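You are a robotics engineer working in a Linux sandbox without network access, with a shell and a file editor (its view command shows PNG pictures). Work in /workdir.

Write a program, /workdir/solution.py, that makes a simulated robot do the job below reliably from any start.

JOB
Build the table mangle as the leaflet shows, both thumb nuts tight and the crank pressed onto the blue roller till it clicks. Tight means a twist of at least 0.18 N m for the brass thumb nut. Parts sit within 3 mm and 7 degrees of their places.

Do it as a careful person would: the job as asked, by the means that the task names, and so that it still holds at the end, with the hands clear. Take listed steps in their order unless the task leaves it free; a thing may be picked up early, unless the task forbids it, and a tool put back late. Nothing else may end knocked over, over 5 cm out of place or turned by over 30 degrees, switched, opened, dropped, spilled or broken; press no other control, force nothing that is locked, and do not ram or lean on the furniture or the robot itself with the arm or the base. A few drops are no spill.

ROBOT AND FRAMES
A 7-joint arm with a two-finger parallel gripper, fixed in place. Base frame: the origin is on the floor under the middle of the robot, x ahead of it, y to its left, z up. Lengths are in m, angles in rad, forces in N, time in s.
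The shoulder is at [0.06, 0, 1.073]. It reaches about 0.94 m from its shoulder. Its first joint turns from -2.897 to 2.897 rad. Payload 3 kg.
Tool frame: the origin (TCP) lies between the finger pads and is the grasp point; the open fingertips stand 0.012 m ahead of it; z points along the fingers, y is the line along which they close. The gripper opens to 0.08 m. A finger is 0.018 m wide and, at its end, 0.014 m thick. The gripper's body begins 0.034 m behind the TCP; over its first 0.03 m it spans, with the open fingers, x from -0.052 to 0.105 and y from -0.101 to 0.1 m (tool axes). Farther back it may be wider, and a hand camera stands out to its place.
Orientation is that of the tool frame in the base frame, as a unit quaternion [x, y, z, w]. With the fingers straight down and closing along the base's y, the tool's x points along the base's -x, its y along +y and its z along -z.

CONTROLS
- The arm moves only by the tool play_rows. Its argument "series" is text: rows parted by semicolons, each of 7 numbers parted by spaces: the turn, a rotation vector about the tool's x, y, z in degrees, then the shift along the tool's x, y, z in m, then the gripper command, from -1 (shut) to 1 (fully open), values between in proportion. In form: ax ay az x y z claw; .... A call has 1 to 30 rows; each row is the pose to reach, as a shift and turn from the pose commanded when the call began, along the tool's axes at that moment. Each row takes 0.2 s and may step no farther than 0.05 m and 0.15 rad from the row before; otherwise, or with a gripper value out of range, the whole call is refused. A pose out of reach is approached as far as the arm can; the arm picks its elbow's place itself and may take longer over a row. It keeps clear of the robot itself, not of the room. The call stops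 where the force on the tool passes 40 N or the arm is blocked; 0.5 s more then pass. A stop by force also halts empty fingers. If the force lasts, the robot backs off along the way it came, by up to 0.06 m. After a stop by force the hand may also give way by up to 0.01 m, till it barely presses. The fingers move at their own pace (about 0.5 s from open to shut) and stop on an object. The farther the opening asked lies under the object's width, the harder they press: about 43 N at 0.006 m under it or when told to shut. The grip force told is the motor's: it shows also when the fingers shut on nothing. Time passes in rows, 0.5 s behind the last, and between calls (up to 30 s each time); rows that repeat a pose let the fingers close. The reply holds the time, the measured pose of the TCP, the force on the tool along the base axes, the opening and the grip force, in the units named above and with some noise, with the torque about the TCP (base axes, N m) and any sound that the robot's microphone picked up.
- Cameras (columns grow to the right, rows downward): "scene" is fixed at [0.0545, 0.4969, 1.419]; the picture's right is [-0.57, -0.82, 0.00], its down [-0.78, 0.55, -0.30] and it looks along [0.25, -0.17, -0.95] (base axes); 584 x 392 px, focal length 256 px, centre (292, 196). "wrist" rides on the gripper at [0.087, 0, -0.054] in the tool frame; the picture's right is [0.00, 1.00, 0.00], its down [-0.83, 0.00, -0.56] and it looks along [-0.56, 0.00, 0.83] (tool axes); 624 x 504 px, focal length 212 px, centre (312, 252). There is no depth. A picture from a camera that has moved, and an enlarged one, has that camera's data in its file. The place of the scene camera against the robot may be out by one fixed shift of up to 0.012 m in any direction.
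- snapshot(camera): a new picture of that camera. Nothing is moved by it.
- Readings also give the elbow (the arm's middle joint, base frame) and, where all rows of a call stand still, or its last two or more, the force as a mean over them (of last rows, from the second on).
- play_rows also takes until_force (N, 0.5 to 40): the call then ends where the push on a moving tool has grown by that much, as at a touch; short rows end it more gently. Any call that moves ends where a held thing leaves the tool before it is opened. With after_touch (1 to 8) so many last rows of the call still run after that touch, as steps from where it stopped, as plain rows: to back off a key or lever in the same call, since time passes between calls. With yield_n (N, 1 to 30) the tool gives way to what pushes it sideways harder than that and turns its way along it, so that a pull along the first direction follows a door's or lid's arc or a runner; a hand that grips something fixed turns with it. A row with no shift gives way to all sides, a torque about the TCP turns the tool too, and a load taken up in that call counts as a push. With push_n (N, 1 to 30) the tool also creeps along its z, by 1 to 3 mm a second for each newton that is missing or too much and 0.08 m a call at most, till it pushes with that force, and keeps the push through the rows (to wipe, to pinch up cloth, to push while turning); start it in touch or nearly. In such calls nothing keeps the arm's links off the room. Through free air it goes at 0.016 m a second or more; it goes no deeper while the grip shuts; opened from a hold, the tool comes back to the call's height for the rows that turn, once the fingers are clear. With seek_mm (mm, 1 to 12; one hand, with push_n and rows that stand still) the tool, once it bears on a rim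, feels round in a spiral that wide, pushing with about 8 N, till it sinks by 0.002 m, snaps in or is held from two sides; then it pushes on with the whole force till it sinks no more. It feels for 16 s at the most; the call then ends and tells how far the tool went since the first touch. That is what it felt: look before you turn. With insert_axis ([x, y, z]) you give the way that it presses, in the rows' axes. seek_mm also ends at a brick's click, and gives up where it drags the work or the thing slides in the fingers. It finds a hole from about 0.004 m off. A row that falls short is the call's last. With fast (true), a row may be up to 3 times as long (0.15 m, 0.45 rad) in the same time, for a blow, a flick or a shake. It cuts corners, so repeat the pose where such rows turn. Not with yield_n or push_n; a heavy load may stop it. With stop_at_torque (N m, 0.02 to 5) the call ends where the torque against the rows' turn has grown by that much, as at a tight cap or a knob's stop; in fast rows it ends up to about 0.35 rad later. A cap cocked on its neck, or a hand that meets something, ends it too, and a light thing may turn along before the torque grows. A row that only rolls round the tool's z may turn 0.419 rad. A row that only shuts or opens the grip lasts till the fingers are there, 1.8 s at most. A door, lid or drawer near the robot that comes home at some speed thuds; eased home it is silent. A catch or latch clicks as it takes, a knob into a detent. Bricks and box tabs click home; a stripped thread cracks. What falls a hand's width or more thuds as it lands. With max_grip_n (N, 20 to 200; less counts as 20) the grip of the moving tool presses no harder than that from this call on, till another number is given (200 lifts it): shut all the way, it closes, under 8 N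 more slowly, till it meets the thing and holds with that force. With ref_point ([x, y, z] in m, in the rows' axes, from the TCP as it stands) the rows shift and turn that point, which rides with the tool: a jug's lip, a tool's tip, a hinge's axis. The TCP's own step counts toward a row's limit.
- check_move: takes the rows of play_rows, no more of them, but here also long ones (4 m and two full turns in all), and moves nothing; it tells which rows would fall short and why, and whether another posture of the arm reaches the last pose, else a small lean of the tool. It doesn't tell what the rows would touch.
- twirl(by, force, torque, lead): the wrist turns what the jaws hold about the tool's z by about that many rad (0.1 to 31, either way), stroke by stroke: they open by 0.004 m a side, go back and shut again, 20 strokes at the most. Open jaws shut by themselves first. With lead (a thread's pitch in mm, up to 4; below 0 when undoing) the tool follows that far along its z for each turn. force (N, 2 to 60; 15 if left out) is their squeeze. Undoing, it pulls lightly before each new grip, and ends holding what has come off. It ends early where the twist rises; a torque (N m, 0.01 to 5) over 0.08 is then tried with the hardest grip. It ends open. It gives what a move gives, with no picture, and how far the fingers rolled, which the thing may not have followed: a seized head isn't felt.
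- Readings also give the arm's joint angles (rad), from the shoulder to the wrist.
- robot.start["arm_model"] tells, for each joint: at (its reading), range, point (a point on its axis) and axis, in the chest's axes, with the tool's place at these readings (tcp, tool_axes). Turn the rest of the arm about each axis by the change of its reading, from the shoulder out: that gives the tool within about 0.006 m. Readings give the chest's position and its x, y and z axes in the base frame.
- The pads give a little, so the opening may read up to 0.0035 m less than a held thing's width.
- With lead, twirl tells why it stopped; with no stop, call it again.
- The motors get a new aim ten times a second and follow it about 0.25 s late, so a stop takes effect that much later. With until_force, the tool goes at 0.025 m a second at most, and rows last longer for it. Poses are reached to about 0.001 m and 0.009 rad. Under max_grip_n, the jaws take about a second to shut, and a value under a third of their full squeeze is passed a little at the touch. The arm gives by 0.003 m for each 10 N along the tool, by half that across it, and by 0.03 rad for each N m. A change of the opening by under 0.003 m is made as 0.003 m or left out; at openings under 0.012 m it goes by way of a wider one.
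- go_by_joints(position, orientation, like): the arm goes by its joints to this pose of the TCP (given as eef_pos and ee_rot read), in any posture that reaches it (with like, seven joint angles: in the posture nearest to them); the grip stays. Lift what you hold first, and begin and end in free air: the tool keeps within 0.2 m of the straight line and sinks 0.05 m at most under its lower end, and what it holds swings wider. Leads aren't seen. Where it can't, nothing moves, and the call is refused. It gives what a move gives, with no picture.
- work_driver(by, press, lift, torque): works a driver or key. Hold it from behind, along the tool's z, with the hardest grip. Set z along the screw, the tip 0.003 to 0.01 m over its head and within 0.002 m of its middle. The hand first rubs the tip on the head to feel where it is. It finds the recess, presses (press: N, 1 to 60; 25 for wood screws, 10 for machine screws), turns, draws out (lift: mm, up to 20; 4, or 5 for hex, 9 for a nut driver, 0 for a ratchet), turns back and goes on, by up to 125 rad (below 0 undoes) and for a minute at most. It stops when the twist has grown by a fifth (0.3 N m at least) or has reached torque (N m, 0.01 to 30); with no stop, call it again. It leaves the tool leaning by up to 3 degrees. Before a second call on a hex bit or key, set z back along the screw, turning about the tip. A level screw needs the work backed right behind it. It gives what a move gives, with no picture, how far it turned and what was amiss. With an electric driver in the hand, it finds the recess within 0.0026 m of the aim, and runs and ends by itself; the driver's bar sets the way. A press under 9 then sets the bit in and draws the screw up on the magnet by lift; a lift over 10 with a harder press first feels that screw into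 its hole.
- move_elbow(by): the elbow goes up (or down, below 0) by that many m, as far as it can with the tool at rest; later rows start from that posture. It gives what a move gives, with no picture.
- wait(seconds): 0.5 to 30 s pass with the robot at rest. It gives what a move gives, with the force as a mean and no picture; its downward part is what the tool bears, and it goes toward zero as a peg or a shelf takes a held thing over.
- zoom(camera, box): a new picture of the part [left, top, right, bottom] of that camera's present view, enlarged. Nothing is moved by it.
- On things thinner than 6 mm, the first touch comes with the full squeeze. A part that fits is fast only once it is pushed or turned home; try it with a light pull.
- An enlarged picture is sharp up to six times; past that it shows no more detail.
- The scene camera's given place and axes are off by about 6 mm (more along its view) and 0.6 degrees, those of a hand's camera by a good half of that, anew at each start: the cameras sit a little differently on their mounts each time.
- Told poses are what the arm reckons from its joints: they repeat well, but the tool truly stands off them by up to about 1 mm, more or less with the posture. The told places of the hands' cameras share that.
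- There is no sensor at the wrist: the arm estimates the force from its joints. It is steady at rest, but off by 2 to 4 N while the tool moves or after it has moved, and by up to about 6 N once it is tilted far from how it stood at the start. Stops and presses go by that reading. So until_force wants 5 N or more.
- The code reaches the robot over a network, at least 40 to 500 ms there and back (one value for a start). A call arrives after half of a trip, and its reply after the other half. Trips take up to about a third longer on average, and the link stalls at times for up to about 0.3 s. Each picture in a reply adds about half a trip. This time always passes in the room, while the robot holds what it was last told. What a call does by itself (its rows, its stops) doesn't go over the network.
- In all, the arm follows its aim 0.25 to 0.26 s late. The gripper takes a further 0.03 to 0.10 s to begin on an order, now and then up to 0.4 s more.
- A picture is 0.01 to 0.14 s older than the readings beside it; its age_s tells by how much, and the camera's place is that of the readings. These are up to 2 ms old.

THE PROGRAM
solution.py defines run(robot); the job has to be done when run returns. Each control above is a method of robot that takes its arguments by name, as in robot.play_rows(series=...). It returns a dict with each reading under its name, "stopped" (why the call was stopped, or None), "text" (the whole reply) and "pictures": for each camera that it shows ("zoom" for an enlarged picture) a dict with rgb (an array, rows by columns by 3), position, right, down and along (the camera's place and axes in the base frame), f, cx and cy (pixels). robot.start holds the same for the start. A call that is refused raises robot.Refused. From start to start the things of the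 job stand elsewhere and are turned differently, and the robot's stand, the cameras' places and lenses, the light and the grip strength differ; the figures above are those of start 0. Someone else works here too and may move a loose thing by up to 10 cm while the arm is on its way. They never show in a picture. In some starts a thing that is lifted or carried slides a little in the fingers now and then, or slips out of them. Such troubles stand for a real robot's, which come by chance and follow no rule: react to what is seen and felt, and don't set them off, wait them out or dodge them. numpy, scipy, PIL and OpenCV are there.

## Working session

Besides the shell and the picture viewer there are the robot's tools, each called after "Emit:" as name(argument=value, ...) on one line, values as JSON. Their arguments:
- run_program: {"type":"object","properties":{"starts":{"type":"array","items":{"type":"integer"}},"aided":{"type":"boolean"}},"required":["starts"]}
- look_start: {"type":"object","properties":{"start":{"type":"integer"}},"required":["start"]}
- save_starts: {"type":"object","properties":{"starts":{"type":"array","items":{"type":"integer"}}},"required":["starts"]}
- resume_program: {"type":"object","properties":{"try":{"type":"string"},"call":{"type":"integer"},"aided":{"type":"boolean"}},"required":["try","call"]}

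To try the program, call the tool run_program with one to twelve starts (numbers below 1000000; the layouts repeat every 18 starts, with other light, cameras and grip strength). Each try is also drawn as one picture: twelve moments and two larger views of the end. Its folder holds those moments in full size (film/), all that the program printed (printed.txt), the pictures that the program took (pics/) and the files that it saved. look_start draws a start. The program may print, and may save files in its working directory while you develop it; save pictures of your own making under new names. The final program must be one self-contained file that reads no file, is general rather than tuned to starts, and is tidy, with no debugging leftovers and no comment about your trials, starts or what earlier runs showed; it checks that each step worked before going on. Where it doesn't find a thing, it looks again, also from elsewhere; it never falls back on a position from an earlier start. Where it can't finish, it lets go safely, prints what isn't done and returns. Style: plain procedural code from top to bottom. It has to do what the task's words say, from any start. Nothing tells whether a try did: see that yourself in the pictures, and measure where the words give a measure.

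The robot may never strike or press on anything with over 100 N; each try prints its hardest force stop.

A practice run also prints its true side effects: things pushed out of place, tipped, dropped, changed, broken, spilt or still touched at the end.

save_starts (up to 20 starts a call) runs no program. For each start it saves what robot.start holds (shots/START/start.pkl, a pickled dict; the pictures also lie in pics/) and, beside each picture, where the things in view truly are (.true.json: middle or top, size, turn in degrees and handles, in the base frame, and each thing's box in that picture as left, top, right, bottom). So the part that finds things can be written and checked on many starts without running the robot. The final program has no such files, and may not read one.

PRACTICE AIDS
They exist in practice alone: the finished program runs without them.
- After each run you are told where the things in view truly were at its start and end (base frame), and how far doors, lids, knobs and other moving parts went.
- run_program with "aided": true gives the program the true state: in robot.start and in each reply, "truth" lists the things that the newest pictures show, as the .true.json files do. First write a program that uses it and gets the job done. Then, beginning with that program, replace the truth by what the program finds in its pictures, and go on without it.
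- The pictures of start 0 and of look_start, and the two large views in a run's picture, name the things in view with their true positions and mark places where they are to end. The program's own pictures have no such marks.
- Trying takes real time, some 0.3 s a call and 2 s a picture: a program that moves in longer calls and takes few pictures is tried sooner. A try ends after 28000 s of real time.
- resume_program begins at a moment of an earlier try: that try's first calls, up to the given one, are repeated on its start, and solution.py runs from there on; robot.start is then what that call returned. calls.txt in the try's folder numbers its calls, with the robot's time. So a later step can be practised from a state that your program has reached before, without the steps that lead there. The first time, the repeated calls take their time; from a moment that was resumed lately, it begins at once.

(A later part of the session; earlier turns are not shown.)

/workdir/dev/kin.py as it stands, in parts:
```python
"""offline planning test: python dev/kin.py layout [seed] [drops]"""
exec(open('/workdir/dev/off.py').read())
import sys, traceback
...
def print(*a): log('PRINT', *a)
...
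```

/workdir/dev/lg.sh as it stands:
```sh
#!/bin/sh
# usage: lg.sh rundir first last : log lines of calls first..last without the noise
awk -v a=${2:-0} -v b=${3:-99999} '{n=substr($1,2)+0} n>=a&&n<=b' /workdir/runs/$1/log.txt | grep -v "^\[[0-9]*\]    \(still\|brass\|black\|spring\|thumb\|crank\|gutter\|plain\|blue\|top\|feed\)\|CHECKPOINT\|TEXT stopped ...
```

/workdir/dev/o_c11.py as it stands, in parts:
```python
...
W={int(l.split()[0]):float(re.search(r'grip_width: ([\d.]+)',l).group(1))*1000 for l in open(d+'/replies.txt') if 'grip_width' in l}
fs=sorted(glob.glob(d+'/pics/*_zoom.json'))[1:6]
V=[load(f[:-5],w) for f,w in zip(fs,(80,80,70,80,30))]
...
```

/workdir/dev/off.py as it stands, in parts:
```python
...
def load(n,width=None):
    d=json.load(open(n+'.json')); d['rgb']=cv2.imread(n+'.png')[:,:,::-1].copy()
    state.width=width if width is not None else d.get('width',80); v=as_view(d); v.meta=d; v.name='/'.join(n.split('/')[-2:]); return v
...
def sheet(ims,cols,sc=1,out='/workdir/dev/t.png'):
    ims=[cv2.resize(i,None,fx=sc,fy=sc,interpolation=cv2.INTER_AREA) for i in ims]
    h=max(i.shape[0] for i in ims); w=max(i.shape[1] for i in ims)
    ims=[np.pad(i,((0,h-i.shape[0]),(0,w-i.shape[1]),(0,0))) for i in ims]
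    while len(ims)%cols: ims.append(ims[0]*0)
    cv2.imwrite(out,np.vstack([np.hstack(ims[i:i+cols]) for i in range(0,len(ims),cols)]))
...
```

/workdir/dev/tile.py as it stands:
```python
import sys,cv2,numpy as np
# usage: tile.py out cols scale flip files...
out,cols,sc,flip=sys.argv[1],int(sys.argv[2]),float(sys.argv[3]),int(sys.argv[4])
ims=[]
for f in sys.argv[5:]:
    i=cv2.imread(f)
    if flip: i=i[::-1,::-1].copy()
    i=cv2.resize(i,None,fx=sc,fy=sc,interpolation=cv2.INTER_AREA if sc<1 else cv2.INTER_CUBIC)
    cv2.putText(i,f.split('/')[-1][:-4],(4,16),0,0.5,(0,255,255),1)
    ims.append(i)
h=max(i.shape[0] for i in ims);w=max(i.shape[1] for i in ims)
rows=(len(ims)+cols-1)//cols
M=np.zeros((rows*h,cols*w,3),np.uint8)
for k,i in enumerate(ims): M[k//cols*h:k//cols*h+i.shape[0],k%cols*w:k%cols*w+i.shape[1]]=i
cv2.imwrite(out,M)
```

```bash
cd /workdir; sh dev/lg.sh 033_start58 290 900 150 | grep -v "^\[[0-9]*\] spot\|elbow" | head -230
```

```text
[290] feel 30.0 left 0.7 F [0.9 0.3 0.4] None [-0.1 -0.9  0.7  0.   0.1  0.3]
[291] gripped w 7.7 of 9.0 F [0.9 0.  0.2] [-0.7 -0.6  0.7  0.1  0.   0.3]
[292] in hand 0.89/0.90 w 7.7 [-0.5 -0.1 -0.4  0.   0.1  0.4] [ 0.1 -0.1 -0.6  0.2  1.2  0.5]
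[293] seat room 3.0
[296] in hand 0.88/0.89 w 7.7 [-0. -0. -0. -0.  0. -0.] [ 0.5 -0.1  0.   0.2  1.2  0.2]
[297] frame here 0.90 [ 0.4 -0.4  0.2  0.  -0.1 -0. ]
[302] feel 50.3 left 1.6 F [3.6 1.4 2.4] None [-0.1  0.9  1.6  0.3  0.   0.1]
[308] SITS black bearing 0.93 [-0.7  0.2 -0.8] 2.8 truth [-1.   1.1  0. ] T3 frame [-0.1 -0.7  0.5]
[308] ===== 7 spring
[312] match spring 0.75 [-170.  -62.   11.] lean 0 truth spring T0 [ 1.1 -0.1 -1.8]
[312] grip spring [ 0  0 18] [-0.71  0.71  0.  ] tilt -15 31.6
[315] hover fit 0.81 [ 2.9  2.5 -1.7  0.8 -0.7 -0.1]
[315] TROUBLE the spring is no longer where it was
[321] survey, large done; missing ['spring']
[325] match spring 0.79 [-172.  -63.   12.] lean 11 truth spring T0 [-0.5  0.7 -1. ]
[325] survey done; missing []
[329] match spring 0.80 [-207. -281.   12.] lean 0 truth spring T0 [ 0.5  0.6 -1.7]
[329] grip spring [ 0  0 18] [0.71 0.71 0.  ] tilt 25 31.6
[331] hover fit 0.92 [-0.5  0.2 -1.1 -0.2  0.1  0.1]
[333] feel 30.0 left 0.3 F [ 0.8 -0.8  1.5] None [-0.6 -0.4  0.3  0.3  0.  -0.2]
[334] gripped w 17.0 of 17.6 F [ 1.  -1.4  4. ] [-0.5  0.1  0.4 -0.1  0.  -0.2]
[335] in hand 0.89/0.92 w 17.0 [-0.2  0.1  0.1  0.  -0.1  0. ] [-1.5  0.1 -0.8 -0.3 -5.8 -0.3]
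[336] seat room 11.6
[339] in hand 0.90/0.90 w 16.9 [ 0.  0.  0. -0.  0.  0.] [ 0.1  0.1 -0.3  0.  -5.1  0.1]
[340] frame here 0.77 [ 0.1 -0.   0.6  0.   0.  -0. ]
[344] feel 35.9 left 0.4 F [-0.9 -1.3  0.8] None [ 0.5 -0.   0.4  0.  -0.1 -0.1]
[350] SITS spring 0.60 [ 0.1  1.  -0. ] 3.8 truth [ 0.3  2.9 -0. ] T2 frame [-0.1 -0.3  0.6]
[350] ===== 8 spring
[354] match spring 0.81 [-171.  -63.   12.] lean 11 truth spring T0 [-0.4  0.4 -1.2]
[354] grip spring [ 0  0 18] [-0.38  0.92  0.  ] tilt 0 31.6
[357] hover fit 0.88 [ 3.5 -0.7 -2.7 -1.6 -1.5  4.5]
[357] TROUBLE the spring is no longer where it was
[364] survey, large done; missing ['spring']
[368] match spring 0.68 [-171.  -63.   11.] lean 0 truth spring T0 [ 0.   0.4 -2.3]
[368] survey done; missing []
[372] match spring 0.85 [-170.  -62.   12.] lean 0 truth spring T0 [ 0.9  0.1 -1.4]
[372] grip spring [ 0  0 18] [0. 1. 0.] tilt -15 31.6
[375] hover fit 0.79 [ 2.8 -0.2 -2.1 -1.1  0.7 -0.2]
[377] feel 30.0 left -0.2 F [ 1.4 -1.   2.3] None [-0.3 -0.6 -0.2  0.   0.2 -0.2]
[378] gripped w 17.5 of 17.6 F [ 1.7 -1.4  1.5] [-0.6 -0.3 -0.2  0.2  0.1 -0.2]
[379] in hand 0.78/0.83 w 17.5 [-1.6  0.   0.7 -0.1 -0.1  0.1] [ -8.   -0.1   2.3   0.3 -12.9   0. ]
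[380] seat room 9.8
[384] in hand 0.75/0.83 w 17.5 [ 0.1 -0.   0.1 -0.  -0.1  0. ] [ 0.9  0.3 -2.  -0.7  6.8  0.3]
[385] frame here 0.86 [-0.  -0.7  0.3  0.  -0.  -0. ]
[389] feel 36.1 left 7.1 F [-1.1 -3.8  3.3] STOP [-0.2 -0.5  7.1 -0.3  0.  -0.2]
[390] feel 7.1 left 7.0 F [ 0.8 -1.6  3.9] STOP [-0.3 -0.6  7.  -0.2 -0.  -0.2]
[393] feel 12.0 left -0.5 F [ 0.4 -1.7  0.2] None [-0.3 -0.7 -0.5 -0.2 -0.  -0.2]
[393] WENT IN spring 1 [-0. -1. -0.] tool x [-0.   1.  -0.3]
[399] SITS spring 0.48 [-0.3  1.1 -0. ] 3.6 truth [-1.   2.5  0. ] T5 frame [ 0.4 -1.   0. ]
[399] ===== 9 top bar
[403] match top bar 0.88 [-265.   12.   13.] lean 0 truth top bar T0 [ 0.9 -0.2 -1.3]
[403] grip top bar [ 0.  0. 22.] [0. 1. 0.] tilt 0 27.8
[406] hover fit 0.92 [-0.1 -0.1  0.   0.4 -0.6  0.1]
[408] feel 30.0 left -0.6 F [0.3 0.  0.4] None [-0.7 -0.9 -0.6  0.1 -0.  -0. ]
[409] gripped w 13.8 of 13.8 F [0.7 0.1 0.7] [-0.9 -0.2 -0.5 -0.2  0.  -0. ]
[410] in hand 0.82/0.85 w 13.8 [ 0.4  0.2 -0.5  0.   0.2  0.1] [ 0.6  0.  -0.9 -1.3  0.   0.1]
[411] seat room 11.8
[413] in hand 0.83/0.82 w 13.8 [ 0.  -0.  -0.   0.   0.  -0.1] [ 0.1 -0.1 -0.2  0.3 -0.  -0.1]
[414] frame here 0.79 [-0.1 -0.3  0.4 -0.  -0.   0. ]
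[419] feel 70.0 left 0.5 F [ 0.2 -0.9 -2.9] None [-0.2 -0.5  0.1 -0.2  0.1  0.1]
[420] frame here 0.00 [-0.1 -0.3  0.4 -0.  -0.   0. ]
[424] feel 38.0 left 2.3 F [ 1.7 -0.8  4.1] None [-0.4  0.5  2.3  0.1 -0.2  0.1]
[424] feel 0.0 left 2.3 F [ 1.7 -0.8  4.1] None [-0.4  0.5  2.3  0.1 -0.2  0.1]
[430] SITS top bar 0.86 [-0.6  0.1  0.4] 1.0 truth [-1.4  0.9  0. ] T0 frame [-0.3  0.2 -0.4]
[430] ===== 10 thumb nut
[434] match thumb nut 0.97 [-230. -187.    8.] lean 0 truth thumb nut T0 [ 0.5 -0.4 -1.1]
[434] grip thumb nut [ 0.  0. 10.] [-0.71  0.71  0.  ] tilt 0 39
[436] hover fit 0.96 [ 0.3 -0.   0.2  0.1 -0.1  0. ]
[438] feel 30.0 left -0.7 F [ 1.6 -1.3  1.9] None [-0.6  0.1 -0.7 -0.2 -0.1  0. ]
[439] gripped w 24.3 of 25.0 F [ 1.5 -1.3  1.7] [-0.2  0.5 -0.9 -0.2  0.1  0. ]
[440] in hand 0.93/0.93 w 24.3 [-0.8  0.  -0.4  0.1 -0.   0.2] [-0.3 -0.  -0.7  0.1  0.2  0.1]
[441] seat room 12.0
[444] in hand 0.92/0.92 w 24.3 [-0. -0. -0.  0.  0.  0.] [-0.2 -0.1  0.   0.3 -0.3  0.1]
[445] frame here 0.93 [-0.1  0.1  0.4 -0.   0.1  0. ]
[448] feel 20.6 left 1.2 F [ 0.3 -0.9  1.4] STOP [ 0.1  0.4  1.2  0.  -0.3 -0.2]
[449] twirl None 17.453 [-99.39  20.02 160.13]
[450] twirl None 15.708 [-99.32  19.81 158.64]
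[451] twirl the twist at the wrist rose to the torque asked for 4.8 [-99.46  19.67 158.34]
[465] TWIST idle 0.02 [ 0.01  0.06 -0.14  0.29  0.37  0.45] w 23.7 
[471] FRAME MOVED 0.60 [-1.2  1.8 -0.  -0.  -0.   0.7]
[471] SITS thumb nut 0.96 [ 1.5 -1.   0.4] 0.5 truth [-0.8  1.  -0. ] T0 frame [-0.1 -0.2  0.1]
[471] ===== 11 thumb nut
[475] match thumb nut 0.97 [-346. -227.    8.] lean 0 truth thumb nut T0 [ 0.9  0.  -1.3]
[475] grip thumb nut [ 0.  0. 10.] [0.26 0.97 0.  ] tilt 0 39
[477] hover fit 0.96 [-0.  -0.1  0.4  0.  -0.1 -0.1]
[479] feel 30.0 left -0.2 F [0.7 0.2 2. ] None [ 1.1 -1.  -0.2 -0.1  0.2  0.4]
[480] gripped w 23.7 of 25.0 F [0.5 0.  2.1] [ 0.1 -1.6 -0.3  0.1  0.2 -0.1]
[481] in hand 0.92/0.93 w 23.7 [-0.8 -0.  -0.3  0.1 -0.1 -2.1] [-0.7 -0.1 -0.3  0.1 -0.1 -0.6]
[482] seat room 12.0
[485] in hand 0.89/0.93 w 23.7 [-0.  0. -0.  0. -0. -0.] [-0.5 -0.   0.3  0.1 -0.4 -0.7]
[486] frame here 0.16 [-0.2  0.4  0.2 -0.  -0.   0. ]
[488] feel 21.0 left 11.3 F [ 0.6 -0.9  1.4] STOP [ 0.2  0.8 11.3  0.1 -0.1 -0. ]
[489] feel 11.3 left 11.3 F [ 0.2 -1.2  2.1] STOP [ 0.2  0.8 11.3  0.1 -0.1 -0. ]
[490]    TEXT stopped in row 2: it sank and bears again, or is held from two sides; the commanded pose is now the measured one
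[490] seek stopped in row 2: it sank and bears again, or is held from two sides; the commanded pose is now the measured one [ 1.3 -3.6  1.1 -0.   0.  
[491] twirl None 17.453 [100.29 -20.2  162.26]
[492] twirl None 15.708 [100.78 -20.7  161.46]
[493] twirl the twist at the wrist rose to the torque asked for 4.8 [100.43 -20.48 161.06]
[505] TWIST idle 0.03 [-0.11  0.12  0.28  0.52] w 23.7 
[511] SITS thumb nut 0.92 [-0.2 -1.3 -0.1] 0.2 truth [-0.4 -0.6 -0. ] T0 frame [ 1.3 -2.5  1.1]
[511] ===== 12 crank
[515] match crank 0.67 [ 261. -119.   10.] lean 3 truth crank T89 [ 0.6 -1.3 -1.2]
[515] grip crank [1 0 0] [0. 1. 0.] tilt 22 36
[517] hover fit 0.80 [-0.  -0.   0.3 -0.   0.4  0. ]
[519] feel 30.0 left 0.9 F [-1.6 -2.1  5. ] None [-0.6  0.3  0.9  0.3 -0.2 -0. ]
[520] gripped w 20.8 of 22.0 F [-1.4 -3.9 10.2] [ 0.6  0.4  0.8  0.2 -0.1 -0.1]
[521] in hand 0.60/0.71 w 20.8 [-1.3 -0.5 -0.2  1.   0.2 -0.8] [-1.2 -0.1 -0.4  2.   0.1 -0. ]
[522] seat room 7.3
[524] in hand 0.65/0.78 w 20.8 [-0.   0.  -0.   0.1  0.   0. ] [ 0.4  0.3 -0.4  0.7  0.5  0.9]
[525] frame here 0.00 [0. 0. 0. 0. 0. 0.]
[528] feel 29.5 left 14.7 F [ 1.  -1.4  0.2] STOP [14.7 -0.3  0.   0.1 -0.3 -0.2]
[529] feel 14.7 left 14.8 F [ 1.3 -1.3 -0.5] STOP [14.8  0.3 -0.1  0.   0.2 -0.2]
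[533] feel 19.8 left 14.6 F [ 1.7 -1.6 -0.8] STOP [14.6  0.  -0.3  0.   0.2 -0.2]
[534] feel 14.6 left 14.5 F [ 1.2 -2.  -0.7] STOP [14.5 -0.  -0.4  0.   0.1 -0.4]
[538] feel 19.5 left 14.4 F [ 0.6 -2.5  0.2] STOP [14.4  0.2 -0.4 -0.1 -0.1 -0. ]
[539] feel 14.4 left 14.3 F [ 0.8 -2.5 -0.1] STOP [14.3  0.2 -0.4  0.1 -0.2 -0.1]
[543] feel 19.3 left 14.4 F [ 1.1 -2.3  0.1] STOP [14.4 -0.1 -0.5  0.1  0.1 -0.2]
[544] feel 14.4 left 14.4 F [ 1.2 -2.4  0.6] STOP [14.4  0.5 -0.5  0.1  0.1 -0.2]
[548] feel 19.4 left 14.6 F [ 2.1 -2.9  0.1] STOP [14.6  0.5  0.3  0.1 -0.1 -0.4]
[549] feel 14.6 left 14.5 F [ 2.4 -2.4  0.1] STOP [14.5  0.2  0.4  0.   0.2 -0. ]
[553] feel 19.5 left 14.4 F [ 2.9 -2.2  0.5] STOP [14.4  0.1  0.1  0.   0.2 -0.1]
[554] feel 14.4 left 14.3 F [ 2.6 -2.4  0.8] STOP [14.3  0.7  0.2  0.   0.2 -0.1]
[558] feel 19.3 left 14.4 F [ 2.4 -1.8  0. ] STOP [14.4 -0.4 -0.2  0.   0.2 -0.1]
[559] feel 14.4 left 14.4 F [ 2.7 -1.7  0.3] STOP [14.4 -0.4 -0.2  0.   0.2 -0.1]
[560] TROUBLE the crank did not go in
[561] seat room 7.3
[563] in hand 0.66/0.78 w 20.8 [-0.   0.  -0.   0.1  0.1  0. ] [ 0.3  0.3 -0.3  0.6  1.1  0.8]
[564] frame here 0.00 [0. 0. 0. 0. 0. 0.]
[567] feel 29.5 left 14.3 F [ 1.8 -2.4  1.2] STOP [14.3 -0.2 -0.2 -0.   0.2 -0.1]
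[568] feel 14.3 left 14.3 F [ 2.1 -2.3  1.2] STOP [14.3 -0.5 -0.2 -0.   0.2 -0.1]
[572] feel 19.3 left 14.4 F [ 1.2 -2.4  0.1] STOP [14.4  0.1 -0.2 -0.1 -0.  -0.3]
[573] feel 14.4 left 14.3 F [ 1.  -2.2 -0.2] STOP [14.3 -0.1 -0.2 -0.1 -0.  -0.3]
[577] feel 19.3 left 14.1 F [ 1.1 -1.3 -1. ] STOP [14.1  0.3  0.4 -0.  -0.2 -0.4]
[579] feel 14.1 left 14.0 F [ 1.6 -2.6  0.4] STOP [14.   0.3  0.4  0.   0.  -0.2]
[583] feel 19.0 left 13.9 F [ 1.7 -2.2 -2. ] STOP [13.9  0.2  0.   0.   0.  -0.2]
[585] feel 13.9 left 13.8 F [ 1.9 -2.7 -1.5] STOP [13.8  0.2  0.   0.   0.  -0.2]
[589] feel 18.8 left 13.9 F [ 1.2 -0.4 -0.6] STOP [13.9  0.5  0.1  0.   0.  -0.2]
[591] feel 13.9 left 13.9 F [ 1.4 -1.4  0.1] STOP [13.9  0.3  0.   0.  -0.4 -0.4]
[595] feel 18.9 left 13.6 F [1.4 0.  1. ] STOP [13.6  0.9  0.8  0.1 -0.1 -0.1]
[596] feel 13.6 left 13.5 F [ 1.4 -0.1  1. ] STOP [13.5  0.6  0.7  0.  -0.4 -0.3]
[600] feel 18.5 left 13.6 F [ 0.2 -0.1  0.1] STOP [13.6 -0.4  0.   0.1  0.2 -0.2]
[601] feel 13.6 left 13.6 F [ 0.7 -0.1  0. ] STOP [13.6 -0.4  0.   0.1  0.2 -0.2]
[602] TROUBLE the crank did not go in
[603] put down crank [ 131.78 -137.91   16.  ] tilt 22 lean 1
[606] feel 20.0 left -0.3 F [ 0.  -0.2  2.7] None [-0.1  0.7 -0.3  0.   0.2 -0.1]
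[612] match crank 0.81 [ 130. -180.   11.] lean 3 truth crank T89 [ 0.4 -0.4 -0.6]
[612] grip crank [1 0 0] [0. 1. 0.] tilt 22 36
[614] hover fit 0.80 [ 0.  -0.2 -0.6 -0.1  0.2  0. ]
[616] feel 30.0 left 1.8 F [-1.3 -0.3  1.3] STOP [-0.5 -0.2  1.8  0.1  0.1 -0. ]
[617] gripped w 20.8 of 22.0 F [-0.6  0.6 -0.3] [-0.1  0.9  1.5  0.2 -0.  -0. ]
[618] in hand 0.73/0.79 w 20.8 [-0.6 -0.1 -0.   0.8  0.3 -0.6] [-0.2  0.  -0.4  1.8  1.   0.2]
[619] seat room 7.2
[622] in hand 0.75/0.80 w 20.9 [-0.  -0.  -0.   0.1  0.1  0.1] [ 0.8  0.  -0.6  0.5  0.8  0.7]
[623] frame here 0.00 [0. 0. 0. 0. 0. 0.]
[626] feel 29.5 left 14.0 F [ 1.8 -1.   0.3] STOP [14.  -0.3  0.4  0.2  0.2 -0. ]
[627] feel 14.0 left 14.0 F [ 2.  -1.2  0.3] STOP [14.   0.1  0.4  0.2  0.2 -0. ]
[631] feel 19.0 left 13.9 F [ 1.7 -1.7  0.2] STOP [13.9  0.6  0.   0.1  0.1 -0. ]
[632] feel 13.9 left 13.8 F [ 1.3 -1.7 -0.1] STOP [13.8  0.1  0.   0.1  0.1  0.1]
[636] feel 18.8 left 13.9 F [ 2.3 -2.2  1.2] STOP [13.9  0.7 -0.1  0.1  0.1  0.1]
[637] feel 13.9 left 13.9 F [ 1.7 -2.7  0.8] STOP [13.9  0.2 -0.1  0.1  0.1  0.1]
[641] feel 18.9 left 13.8 F [ 2.2 -1.4  1.4] STOP [13.8  0.3 -0.3  0.1  0.1  0.1]
[642] feel 13.8 left 13.7 F [ 2.  -1.   1.3] STOP [13.7 -0.1 -0.2  0.  -0.1 -0.1]
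[646] feel 18.7 left 13.6 F [ 2.  -1.9  0.1] STOP [13.6  0.5  0.2 -0.  -0.4 -0.2]
[647] feel 13.6 left 13.6 F [ 1.9 -2.4  0.1] STOP [13.6  0.2  0.3 -0.  -0.1 -0.4]
[651] feel 18.6 left 13.4 F [ 2.5 -1.9  0.2] STOP [13.4  1.1 -0.2 -0.1 -0.1  0.2]
[652] feel 13.4 left 13.4 F [ 2.3 -2.2  0.5] STOP [13.4  0.8 -0.2 -0.  -0.3  0. ]
[656] feel 18.4 left 13.8 F [ 1.7 -2.3 -0.7] STOP [13.8  0.4  0.4 -0.  -0.  -0.3]
[657] feel 13.8 left 13.7 F [ 2.1 -1.9 -1.8] STOP [13.7  0.4  0.2  0.  -0.2 -0.2]
[658] TROUBLE the crank did not go in
[659] seat room 7.2
[661] in hand 0.73/0.80 w 20.9 [-0.  -0.  -0.   0.1  0.1  0.1] [ 0.7  0.1 -0.6  0.5  0.7  0.8]
[662] frame here 0.00 [0. 0. 0. 0. 0. 0.]
[665] feel 29.5 left 13.7 F [ 1.7 -3.3 -0.5] STOP [13.7  0.8 -0.1 -0.1 -0.2 -0.3]
[666] feel 13.7 left 13.7 F [ 2.2 -3.6 -0.6] STOP [13.7  0.6 -0.1  0.1 -0.2 -0.2]
[670] feel 18.7 left 13.5 F [ 2.2 -2.8  0.4] STOP [13.5  0.8  0.3 -0.1  0.3 -0.2]
[672] feel 13.5 left 13.6 F [ 2.5 -3.   0.5] STOP [13.6  0.4 -0.2  0.1 -0.2 -0.6]
[676] feel 18.6 left 13.5 F [ 2.  -2.  -0.6] STOP [13.5  0.2 -0.4  0.1  0.2  0. ]
[677] feel 13.5 left 13.5 F [ 2.3 -2.5  0.3] STOP [13.5  0.8 -0.3  0.  -0.  -0.1]
[681] feel 18.5 left 13.4 F [ 2.3 -3.2  0.1] STOP [13.4  0.2 -0.4 -0.  -0.  -0.2]
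[683] feel 13.4 left 13.2 F [ 3.  -2.9  0.5] STOP [13.2  0.6 -0.1  0.1  0.  -0.3]
[687] feel 18.2 left 13.2 F [ 2.4 -1.6 -0.8] STOP [13.2  0.3 -0.9  0.1 -0.2 -0. ]
[689] feel 13.2 left 13.0 F [ 2.3 -2.  -0.3] STOP [13.   0.2 -0.2  0.1 -0.2 -0.4]
[693] feel 18.0 left 13.3 F [ 1.2 -1.7  0.3] STOP [13.3  0.9 -0.3  0.1  0.  -0.1]
[694] feel 13.3 left 13.2 F [ 2.  -1.4  0.6] STOP [13.2  0.4 -0.2  0.  -0.  -0.1]
[698] feel 18.2 left 13.2 F [ 2.1 -1.6  0.7] STOP [13.2  0.  -0.8  0.1  0.  -0.1]
[699] feel 13.2 left 13.1 F [ 1.8 -1.6  0.6] STOP [13.1  0.1 -0.8  0.  -0.  -0.1]
[700] TROUBLE the crank did not go in
[701] put down crank [ 131.76 -137.8    16.1 ] tilt 22 lean 1
[704] feel 20.0 left -0.4 F [ 0.7 -0.8  2.8] None [-0.7  0.3 -0.4 -0.3  0.  -0.2]
[710] match crank 0.82 [ 129. -179.   11.] lean 3 truth crank T89 [ 0.4 -0.7 -0.3]
[710] grip crank [1 0 0] [0. 1. 0.] tilt 22 36
[712] hover fit 0.82 [ 0.  -0.7 -0.7 -0.   0.2  0. ]
[714] feel 30.0 left 1.8 F [-0.8 -0.9  1.5] STOP [-0.5 -0.3  1.8  0.3  0.  -0. ]
[715] gripped w 20.9 of 22.0 F [-0.8 -0.6  1.3] [-0.3  0.8  2.   0.2 -0.2 -0. ]
[716] in hand 0.75/0.83 w 20.9 [-0.6 -0.1 -0.1  0.6  0.3 -0.4] [-0.1  0.  -0.5  1.8  0.9  0.4]
[717] seat room 7.1
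[720] in hand 0.72/0.76 w 20.8 [-0.  -0.  -0.   0.1  0.1  0.1] [ 0.8  0.  -0.6  0.7  0.5  0.8]
[721] frame here 0.00 [0. 0. 0. 0. 0. 0.]
[724] feel 29.5 left 13.0 F [ 0.5 -2.5  0.4] STOP [13.   0.  -0.6  0.1  0.1 -0.1]
[725] feel 13.0 left 12.9 F [ 0.9 -2.8  0.5] STOP [12.9 -0.  -0.5  0.  -0.1 -0.4]
[729] feel 17.9 left 13.1 F [ 0.9 -2.   0. ] STOP [13.1  0.5 -0.  -0.1 -0.3  0.1]
[730] feel 13.1 left 13.1 F [ 1.1 -2.4 -0.5] STOP [13.1  0.5 -0.  -0.   0.2  0. ]
[734] feel 18.1 left 13.2 F [ 0.1 -3.4 -1.2] STOP [13.2 -0.1  0.3 -0.   0.2  0. ]
[736] feel 13.2 left 13.0 F [ 1.  -3.2 -0.4] STOP [13.  -0.4  0.1  0.  -0.3 -0.3]
[740] feel 18.0 left 12.1 F [ 1.  -3.  -1.4] STOP [12.1 -0.8 -0.4 -0.1  0.2  0.1]
[742] feel 12.1 left -0.2 F [-2.9 -6.4 -2.2] None [-0.2 -0.9 -0.8 -0.2  0.2  0.2]
[742] WENT IN crank 3 [-0.  -1.8 -0. ] tool x [-0.9  0.   0.4]
[743] press [121.33   0.74  93.55] [ 2.64 -4.27 -2.3 ] 
[744]    TEXT heard: snap
[744] press [120.48   0.32  93.35] [ 3.38 -8.31 -1.4 ]  snap
[752] SITS crank 0.49 [-1.1 -0.1 -1.1] 1.3 truth [ -1.5 -26.8 -28. ] T90 frame [-0.7  1.3  0.6]
[752] ===== 13 feed shelf
[756] match feed shelf 0.80 [ -93. -258.   27.] lean 0 truth feed shelf T0 [ 0.6  0.  -2.1]
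[756] grip feed shelf [65.  0. 29.] [0.91 0.42 0.  ] tilt 62 30
[758] hover fit 0.90 [-0.1 -0.5 -0.   0.  -0.3 -0.1]
[760] feel 30.0 left 0.2 F [-0.5 -0.1  1.3] None [-0.7 -0.4  0.2  0.2  0.4  0.1]
[761] gripped w 14.4 of 16.0 F [-0.5 -0.3  1.2] [-0.6  0.6  0.3  0.4  0.1  0.1]
[762] in hand 0.84/0.83 w 14.4 [-0.5 -0.2 -0.8  0.2  0.1  0.1] [-0.6 -0.  -0.3  0.2  0.6  0.1]
[763] seat room -1.0
[763] TROUBLE the hand has no room to put the feed shelf in as it holds it
[763] put down feed shelf [-114.99 -228.5    29.66] tilt 62 lean 1
[765] feel 20.0 left -0.3 F [ 0.8 -0.3  0.4] None [-0.7  0.1 -0.3  0.3  0.3  0.1]
[771] match feed shelf 0.82 [ -51. -210.   27.] lean 0 truth feed shelf T0 [ 1.   0.  -1.9]
[771] grip feed shelf [65. -0. 29.] [-0.91  0.42  0.  ] tilt 62 30
[774] hover fit 0.91 [ 0.9 -0.2  0.2 -0.2 -0.1  0.1]
[776] feel 30.0 left 0.2 F [-1.5 -0.2  0.7] None [-0.3 -0.   0.3  0.1  0.3 -0.2]
[777] gripped w 14.4 of 16.0 F [-1.4 -0.3  0.9] [-0.3  0.2  0.3  0.4  0.2 -0.1]
[778] in hand 0.88/0.97 w 14.4 [ 0.4  0.2 -0.6 -0.1  0.2 -0.3] [ 0.8  0.2 -0.6 -0.1  0.5 -0.3]
[779] seat room 11.9
[781] in hand 0.89/0.97 w 14.4 [ 0.  0. -0. -0.  0. -0.] [ 0.3  0.1 -0.4 -0.1 -0.2 -0.1]
```

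```bash
cd /workdir; d=runs/033_start58; python dev/tile.py dev/t.png 3 0.8 0 $d/s312.jpg $d/s315.jpg $d/s357.jpg $d/s375.jpg $d/s524.jpg $d/s525.jpg; sh dev/lg.sh 033_start58 779 900 150 | grep -v "^\[[0-9]*\] spot\|elbow"
```

```text
[779] seat room 11.9
[781] in hand 0.89/0.97 w 14.4 [ 0.  0. -0. -0.  0. -0.] [ 0.3  0.1 -0.4 -0.1 -0.2 -0.1]
[782] frame here 0.56 [-0.4 -0.  -0.1  0.  -0.1  0.1]
[786] feel 48.0 left 0.5 F [-0.7  0.5  0.9] None [-0.1 -0.5  0.   0.   0.3  0.2]
[787] frame here 0.86 [-0.2 -0.2 -0.3  0.  -0.2  0.1]
[790] feel 30.1 left 18.3 F [-0.4  0.5  2.3] STOP [-1.  -0.6 18.3  0.  -0.3  0.2]
[791] feel 18.3 left 18.6 F [-2.5  0.3  3.9] STOP [-0.7 -0.4 18.6  0.   0.3  0.3]
[796] feel 23.6 left 1.5 F [-0.5 -1.6  6.2] None [-0.7 -0.1  1.5  0.   0.2  0.3]
[796] WENT IN feed shelf 1 [-0. -1. -0.] tool x [0.2 0.4 0.9]
[803] SITS feed shelf 0.87 [-0.5 -1.1 -1.6] 1.0 truth [ 0.3 -0.1  0. ] T0 frame [-0.8 -1.7  0.4]
[807] FRAME MOVED 0.73 [-1.9  0.2 -0.  -0.  -0.   0. ]
[807] SITS blue roller 0.84 [-2.6  0.6 -1.5] 0.3 truth [-2.5  0.2 -0. ] T90 frame [-0.  -0.  -0.1]
[807] CENTRE blue roller [-2.61  0.61 -1.54]
[810] feel 30.0 left -0.4 F [-0.2  0.7  0.9] None [-0.3 -0.4 -0.3 -0.   0.1 -0.2]
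[811] gripped w 21.1 of 22.0 F [-1.3 -0.5  1.6] [-0.6  0.4  0.   0.   0.1 -0.1]
[818] SITS blue roller 0.89 [-0.6  0.3 -1.1] 0.3 truth [-1.1  0.2 -0. ] T90 frame [ 0.2 -0.3  0.1]
[823] SITS gutter 0.89 [0.6 1.3 0.7] 0.4 truth [ 1.4 -0.5  0.7] T0 frame [-0.1 -0.8 -0.1]
[827] SITS brass bearing 0.90 [-0.7  0.3 -0.4] 1.0 truth [-0.4  0.8 -0.9] T0 frame [ 0.3 -0.7 -0.3]
[831] SITS brass bearing 0.80 [ 0.4  0.6 -0.2] 1.5 truth [ 1.1  0.3 -0.9] T0 frame [-0.7 -1.2  0.1]
[835] SITS plain roller 0.85 [-0.5 -0.1 -0.5] 0.3 truth [-0.  -0.5 -0. ] T90 frame [ 0.3 -1.1 -0.3]
[839] SITS blue roller 0.88 [-1.2  0.2 -0.6] 0.1 truth [-1.1  0.2 -0. ] T90 frame [-0.1 -1.3 -0.4]
[843] SITS black bearing 0.92 [ 0.6  0.4 -1.1] 4.7 truth [ 1.   0.8 -0. ] T5 frame [ 0.2 -0.6  0.3]
[847] SITS black bearing 0.91 [ 0.2  0.5 -1.1] 4.2 truth [ 0.4  1.  -0. ] T5 frame [-0.4 -0.5  0.9]
[852] SITS spring 0.77 [ 1.3  2.3 -0. ] 2.3 truth [ 1.7  2.9 -0. ] T5 frame [ 0.5 -0.3 -0.6]
[856] SITS spring 0.57 [-0.6  1.3 -0. ] 1.8 truth [-0.3  3.1 -0. ] T5 frame [-0.2 -0.6  0.5]
[860] SITS top bar 0.77 [-0.8  0.4  1.5] 0.4 truth [-0.7  0.2  0.1] T0 frame [-0.1 -0.1 -1. ]
[864] SITS thumb nut 0.93 [-0.3 -0.4  0.2] 0.5 truth [ 0.3 -0.1 -0. ] T0 frame [ 0.  -0.1  0.3]
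[868] SITS thumb nut 0.96 [-0.1  0.  -0.4] 0.4 truth [ 0.4 -0.2 -0. ] T0 frame [ 0.  -0.4  0.9]
[872] SITS crank 0.79 [-1.6  0.4 -0.9] 0.5 truth [ -1.7 -26.5 -28. ] T90 frame [-0.4 -0.8  0.1]
[876] SITS feed shelf 0.87 [ 0.2 -1.1 -0.6] 1.2 truth [ 0.8 -0.1  0. ] T0 frame [-0.3 -0.1 -0.4]
[877] END [] cpu 274 t 1732.7
```

View /workdir/dev/t.png

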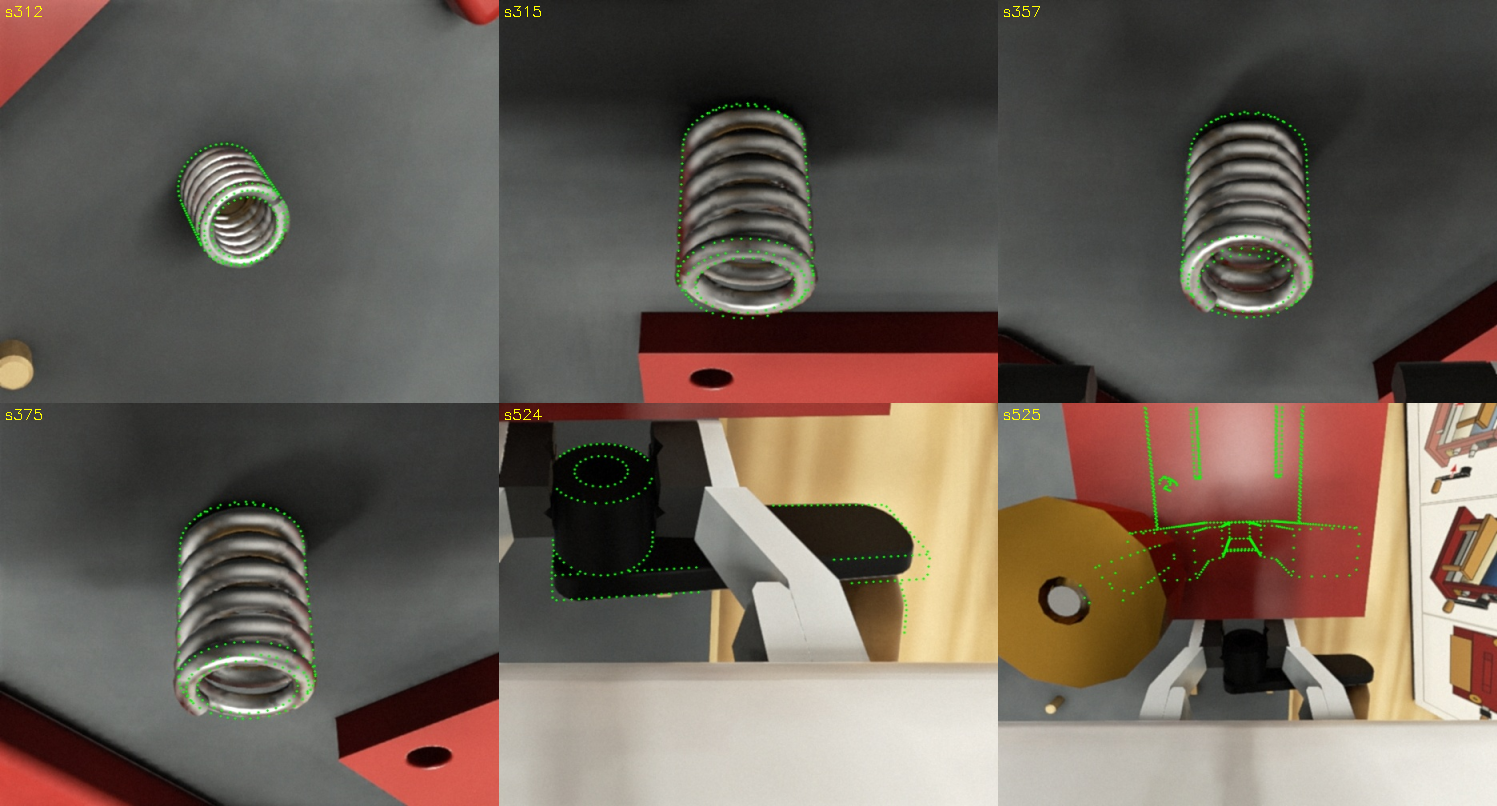

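```bash
cd /workdir; d=runs/033_start58; python dev/tile.py dev/t.png 3 0.85 0 $d/s308.jpg $d/s350.jpg $d/s399.jpg $d/s847.jpg $d/s852.jpg $d/s856.jpg; grep -h "SITS spring\|SITS black" runs/03[03]_*/log.txt | cut -c1-130
```

```text
[228] SITS black bearing 0.96 [-0.1  0.2 -0.6] 0.7 truth [-0.4 -0.4 -0. ] T1 frame [0.1 0.1 0.5]
[269] SITS black bearing 0.90 [-0.6  0.5 -0.6] 4.6 truth [-0.3  0.1  0. ] T5 frame [-0.3  0.1  0.5]
[293] SITS spring 0.80 [ 0.1 -0.  -0. ] 1.7 truth [-0.4 -0.4 -0. ] T1 frame [0.2 0.1 0.8]
[319] SITS spring 0.78 [ 0.4 -0.6 -0. ] 1.7 truth [ 0.4 -2.   0. ] T1 frame [-0.3  0.1  0.4]
[276] SITS black bearing 0.94 [ 0.6 -0.6 -0.4] 4.9 truth [ 0.8 -0.6 -0. ] T5 frame [ 0.2 -0.   0.6]
[305] SITS black bearing 0.95 [-0.6 -0.6 -0.5] 2.9 truth [-0.1 -0.3 -0. ] T3 frame [0.3 0.6 0.4]
[336] SITS spring 0.86 [ 0.2  0.4 -0. ] 1.3 truth [-0.2  0.4 -0. ] T0 frame [0.4 0.2 0.6]
[360] SITS spring 0.88 [-0.4  0.2  0. ] 0.5 truth [-0.1  0.7 -0. ] T0 frame [-0.1  0.3  0.7]
[255] SITS black bearing 0.97 [ 0.4 -0.6 -0.9] 4.4 truth [-0.4 -0.7 -0. ] T5 frame [-0.1 -0.1  0.2]
[308] SITS black bearing 0.93 [-0.7  0.2 -0.8] 2.8 truth [-1.   1.1  0. ] T3 frame [-0.1 -0.7  0.5]
[350] SITS spring 0.60 [ 0.1  1.  -0. ] 3.8 truth [ 0.3  2.9 -0. ] T2 frame [-0.1 -0.3  0.6]
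[399] SITS spring 0.48 [-0.3  1.1 -0. ] 3.6 truth [-1.   2.5  0. ] T5 frame [ 0.4 -1.   0. ]
[843] SITS black bearing 0.92 [ 0.6  0.4 -1.1] 4.7 truth [ 1.   0.8 -0. ] T5 frame [ 0.2 -0.6  0.3]
[847] SITS black bearing 0.91 [ 0.2  0.5 -1.1] 4.2 truth [ 0.4  1.  -0. ] T5 frame [-0.4 -0.5  0.9]
[852] SITS spring 0.77 [ 1.3  2.3 -0. ] 2.3 truth [ 1.7  2.9 -0. ] T5 frame [ 0.5 -0.3 -0.6]
[856] SITS spring 0.57 [-0.6  1.3 -0. ] 1.8 truth [-0.3  3.1 -0. ] T5 frame [-0.2 -0.6  0.5]
[360] SITS black bearing 0.75 [ 0.9 -0.2 -1. ] 0.8 truth [ 0.5  1.  -0. ] T2 frame [0.8 0.5 0.3]
[620] SITS black bearing 0.63 [0.1 0.3 0. ] 4.0 truth [-0.9 -0.3 -0. ] T3 frame [ 1.  -0.6  0.8]
[646] SITS spring 0.53 [ 0.1 -0.7 -0. ] 0.6 truth [ 0.5 -1.4 -0. ] T5 frame [ 0.1 -0.5  0.8]
```

View /workdir/dev/t.png

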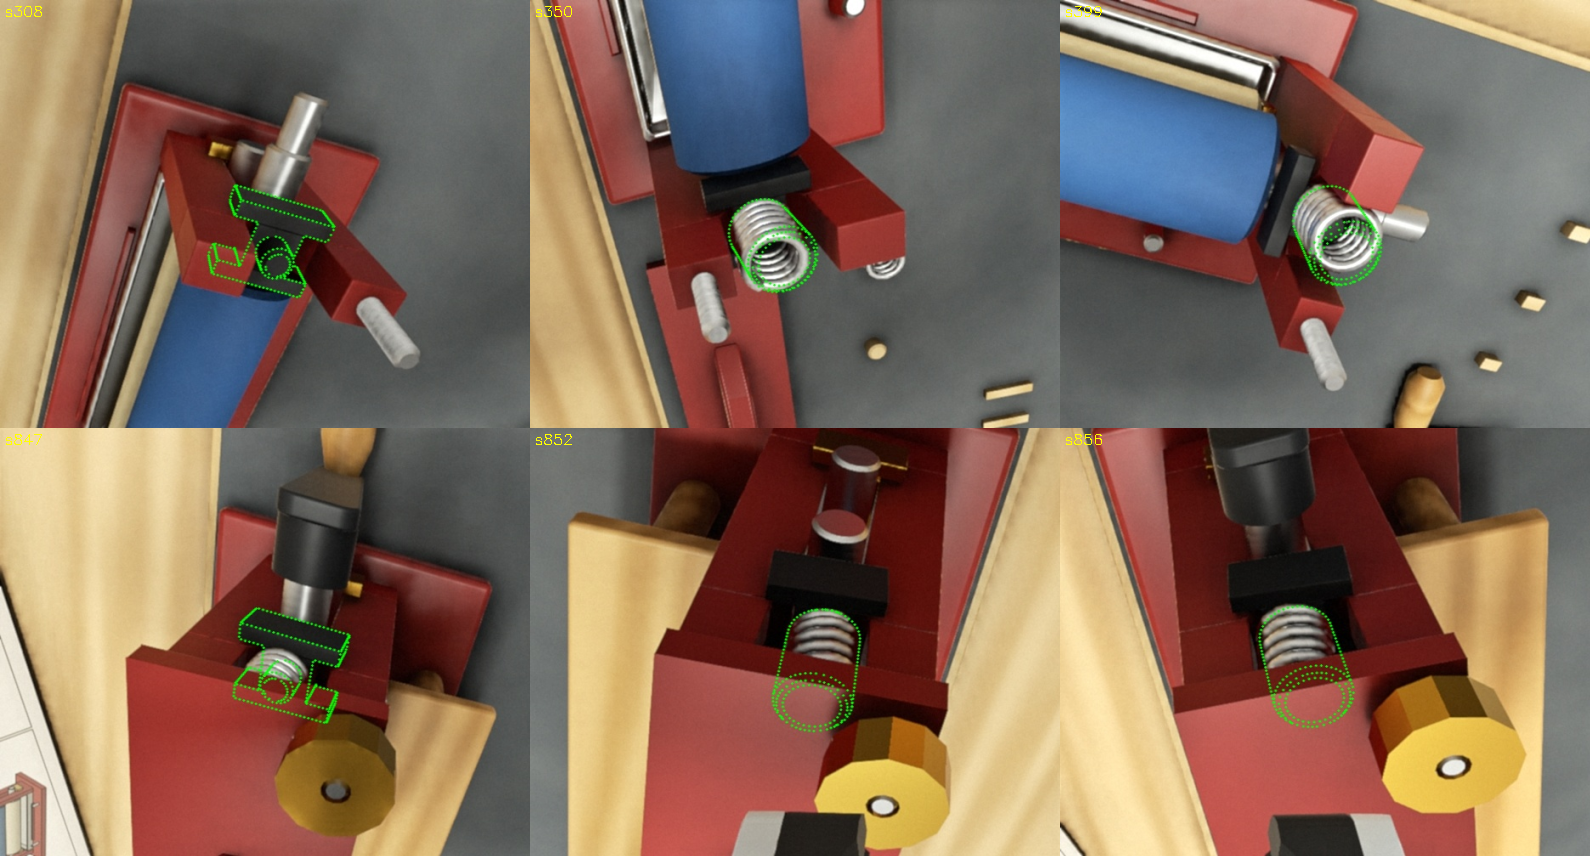

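```bash
cd /workdir; grep -h -A12 '"coil spring"' shots/4/pics/000_scene.true.json | tr -d '\n ' | cut -c1-300; echo; cat > /tmp/o.py <<'E'
exec(open('/workdir/dev/off.py').read())
d='/workdir/runs/033_start58'
calls=[l.split()[0] for l in open(d+'/calls.txt') if 'zoom' in l]; P=[p[:-5] for p in sorted(glob.glob(d+'/pics/*_zoom.json'))]
print(len(calls),len(P))
ims=[]
for c in '312','329','331','335','357','375':
    v=load(P[calls.index(c)],30); print(c,P[calls.index(c)],v.f); im=v.rgb[:,:,::-1]
    ims.append(im[60:480,140:490].copy())
sheet(ims,3,1.5)
E
python /tmp/o.py; ls runs/033_start58/pics | wc -l
```

```text
{"time_s":0.0,"things":[{"name":"tablemangleframe","centre":[0.342,0.525,0.808],"size":[0.236,0.118,0.158],"yaw":-45.0,"tilt":0,"foot_top_z":[0.729,0.887],"box":[281,100,381,169]},{"name":"manglegutter","centre":[0.219,0.403,0.737],"size":[0.184,0.056,0.016],"yaw":-45.0,"tilt":0,"foot_top_z":[0.729,

228 228
312 /workdir/runs/033_start58/pics/347_zoom 1270.7
329 /workdir/runs/033_start58/pics/365_zoom 1001.2
331 /workdir/runs/033_start58/pics/367_zoom 1270.7
335 /workdir/runs/033_start58/pics/371_zoom 1048.9
357 /workdir/runs/033_start58/pics/394_zoom 1270.7
375 /workdir/runs/033_start58/pics/413_zoom 1270.7
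460
```

View /workdir/dev/t.png

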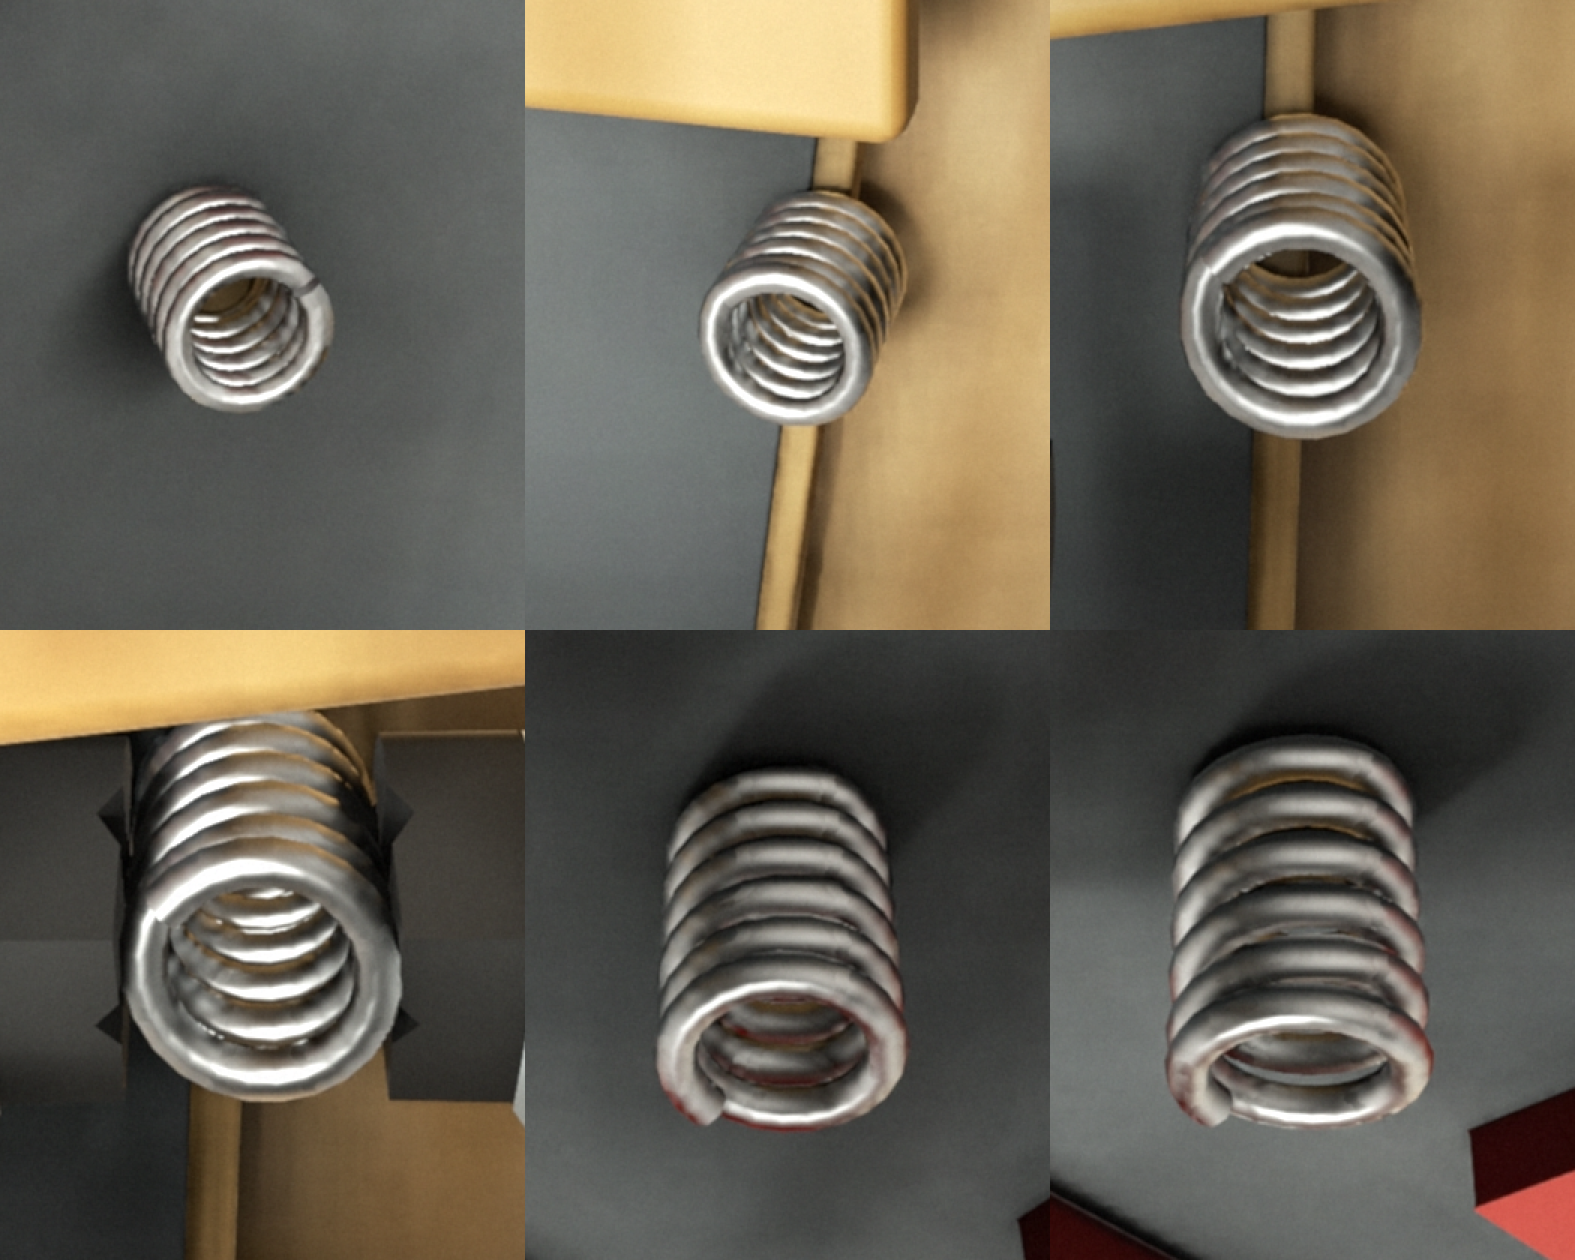

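```bash
cd /workdir; python -c "
import json
for t in json.load(open('shots/4/pics/000_scene.true.json'))['things']: print(t['name'],t['size'],t['foot_top_z'])"
```

```text
table mangle frame [0.236, 0.118, 0.158] [0.729, 0.887]
mangle gutter [0.184, 0.056, 0.016] [0.729, 0.745]
plain roller [0.038, 0.038, 0.232] [0.729, 0.767]
drive roller [0.038, 0.038, 0.255] [0.729, 0.767]
brass bearing [0.023, 0.028, 0.014] [0.729, 0.743]
black bearing [0.023, 0.028, 0.024] [0.729, 0.753]
coil spring [0.018, 0.018, 0.024] [0.729, 0.753]
brass bearing [0.023, 0.028, 0.014] [0.729, 0.743]
black bearing [0.023, 0.028, 0.024] [0.729, 0.753]
coil spring [0.018, 0.018, 0.024] [0.729, 0.753]
mangle top bar [0.224, 0.058, 0.026] [0.729, 0.755]
feed shelf [0.17, 0.044, 0.056] [0.729, 0.785]
brass thumb nut [0.026, 0.026, 0.016] [0.729, 0.745]
brass thumb nut [0.026, 0.026, 0.016] [0.729, 0.745]
black roller crank [0.078, 0.022, 0.064] [0.726, 0.753]
grey work board [0.88, 0.34, 0.025] [0.72, 0.745]
```

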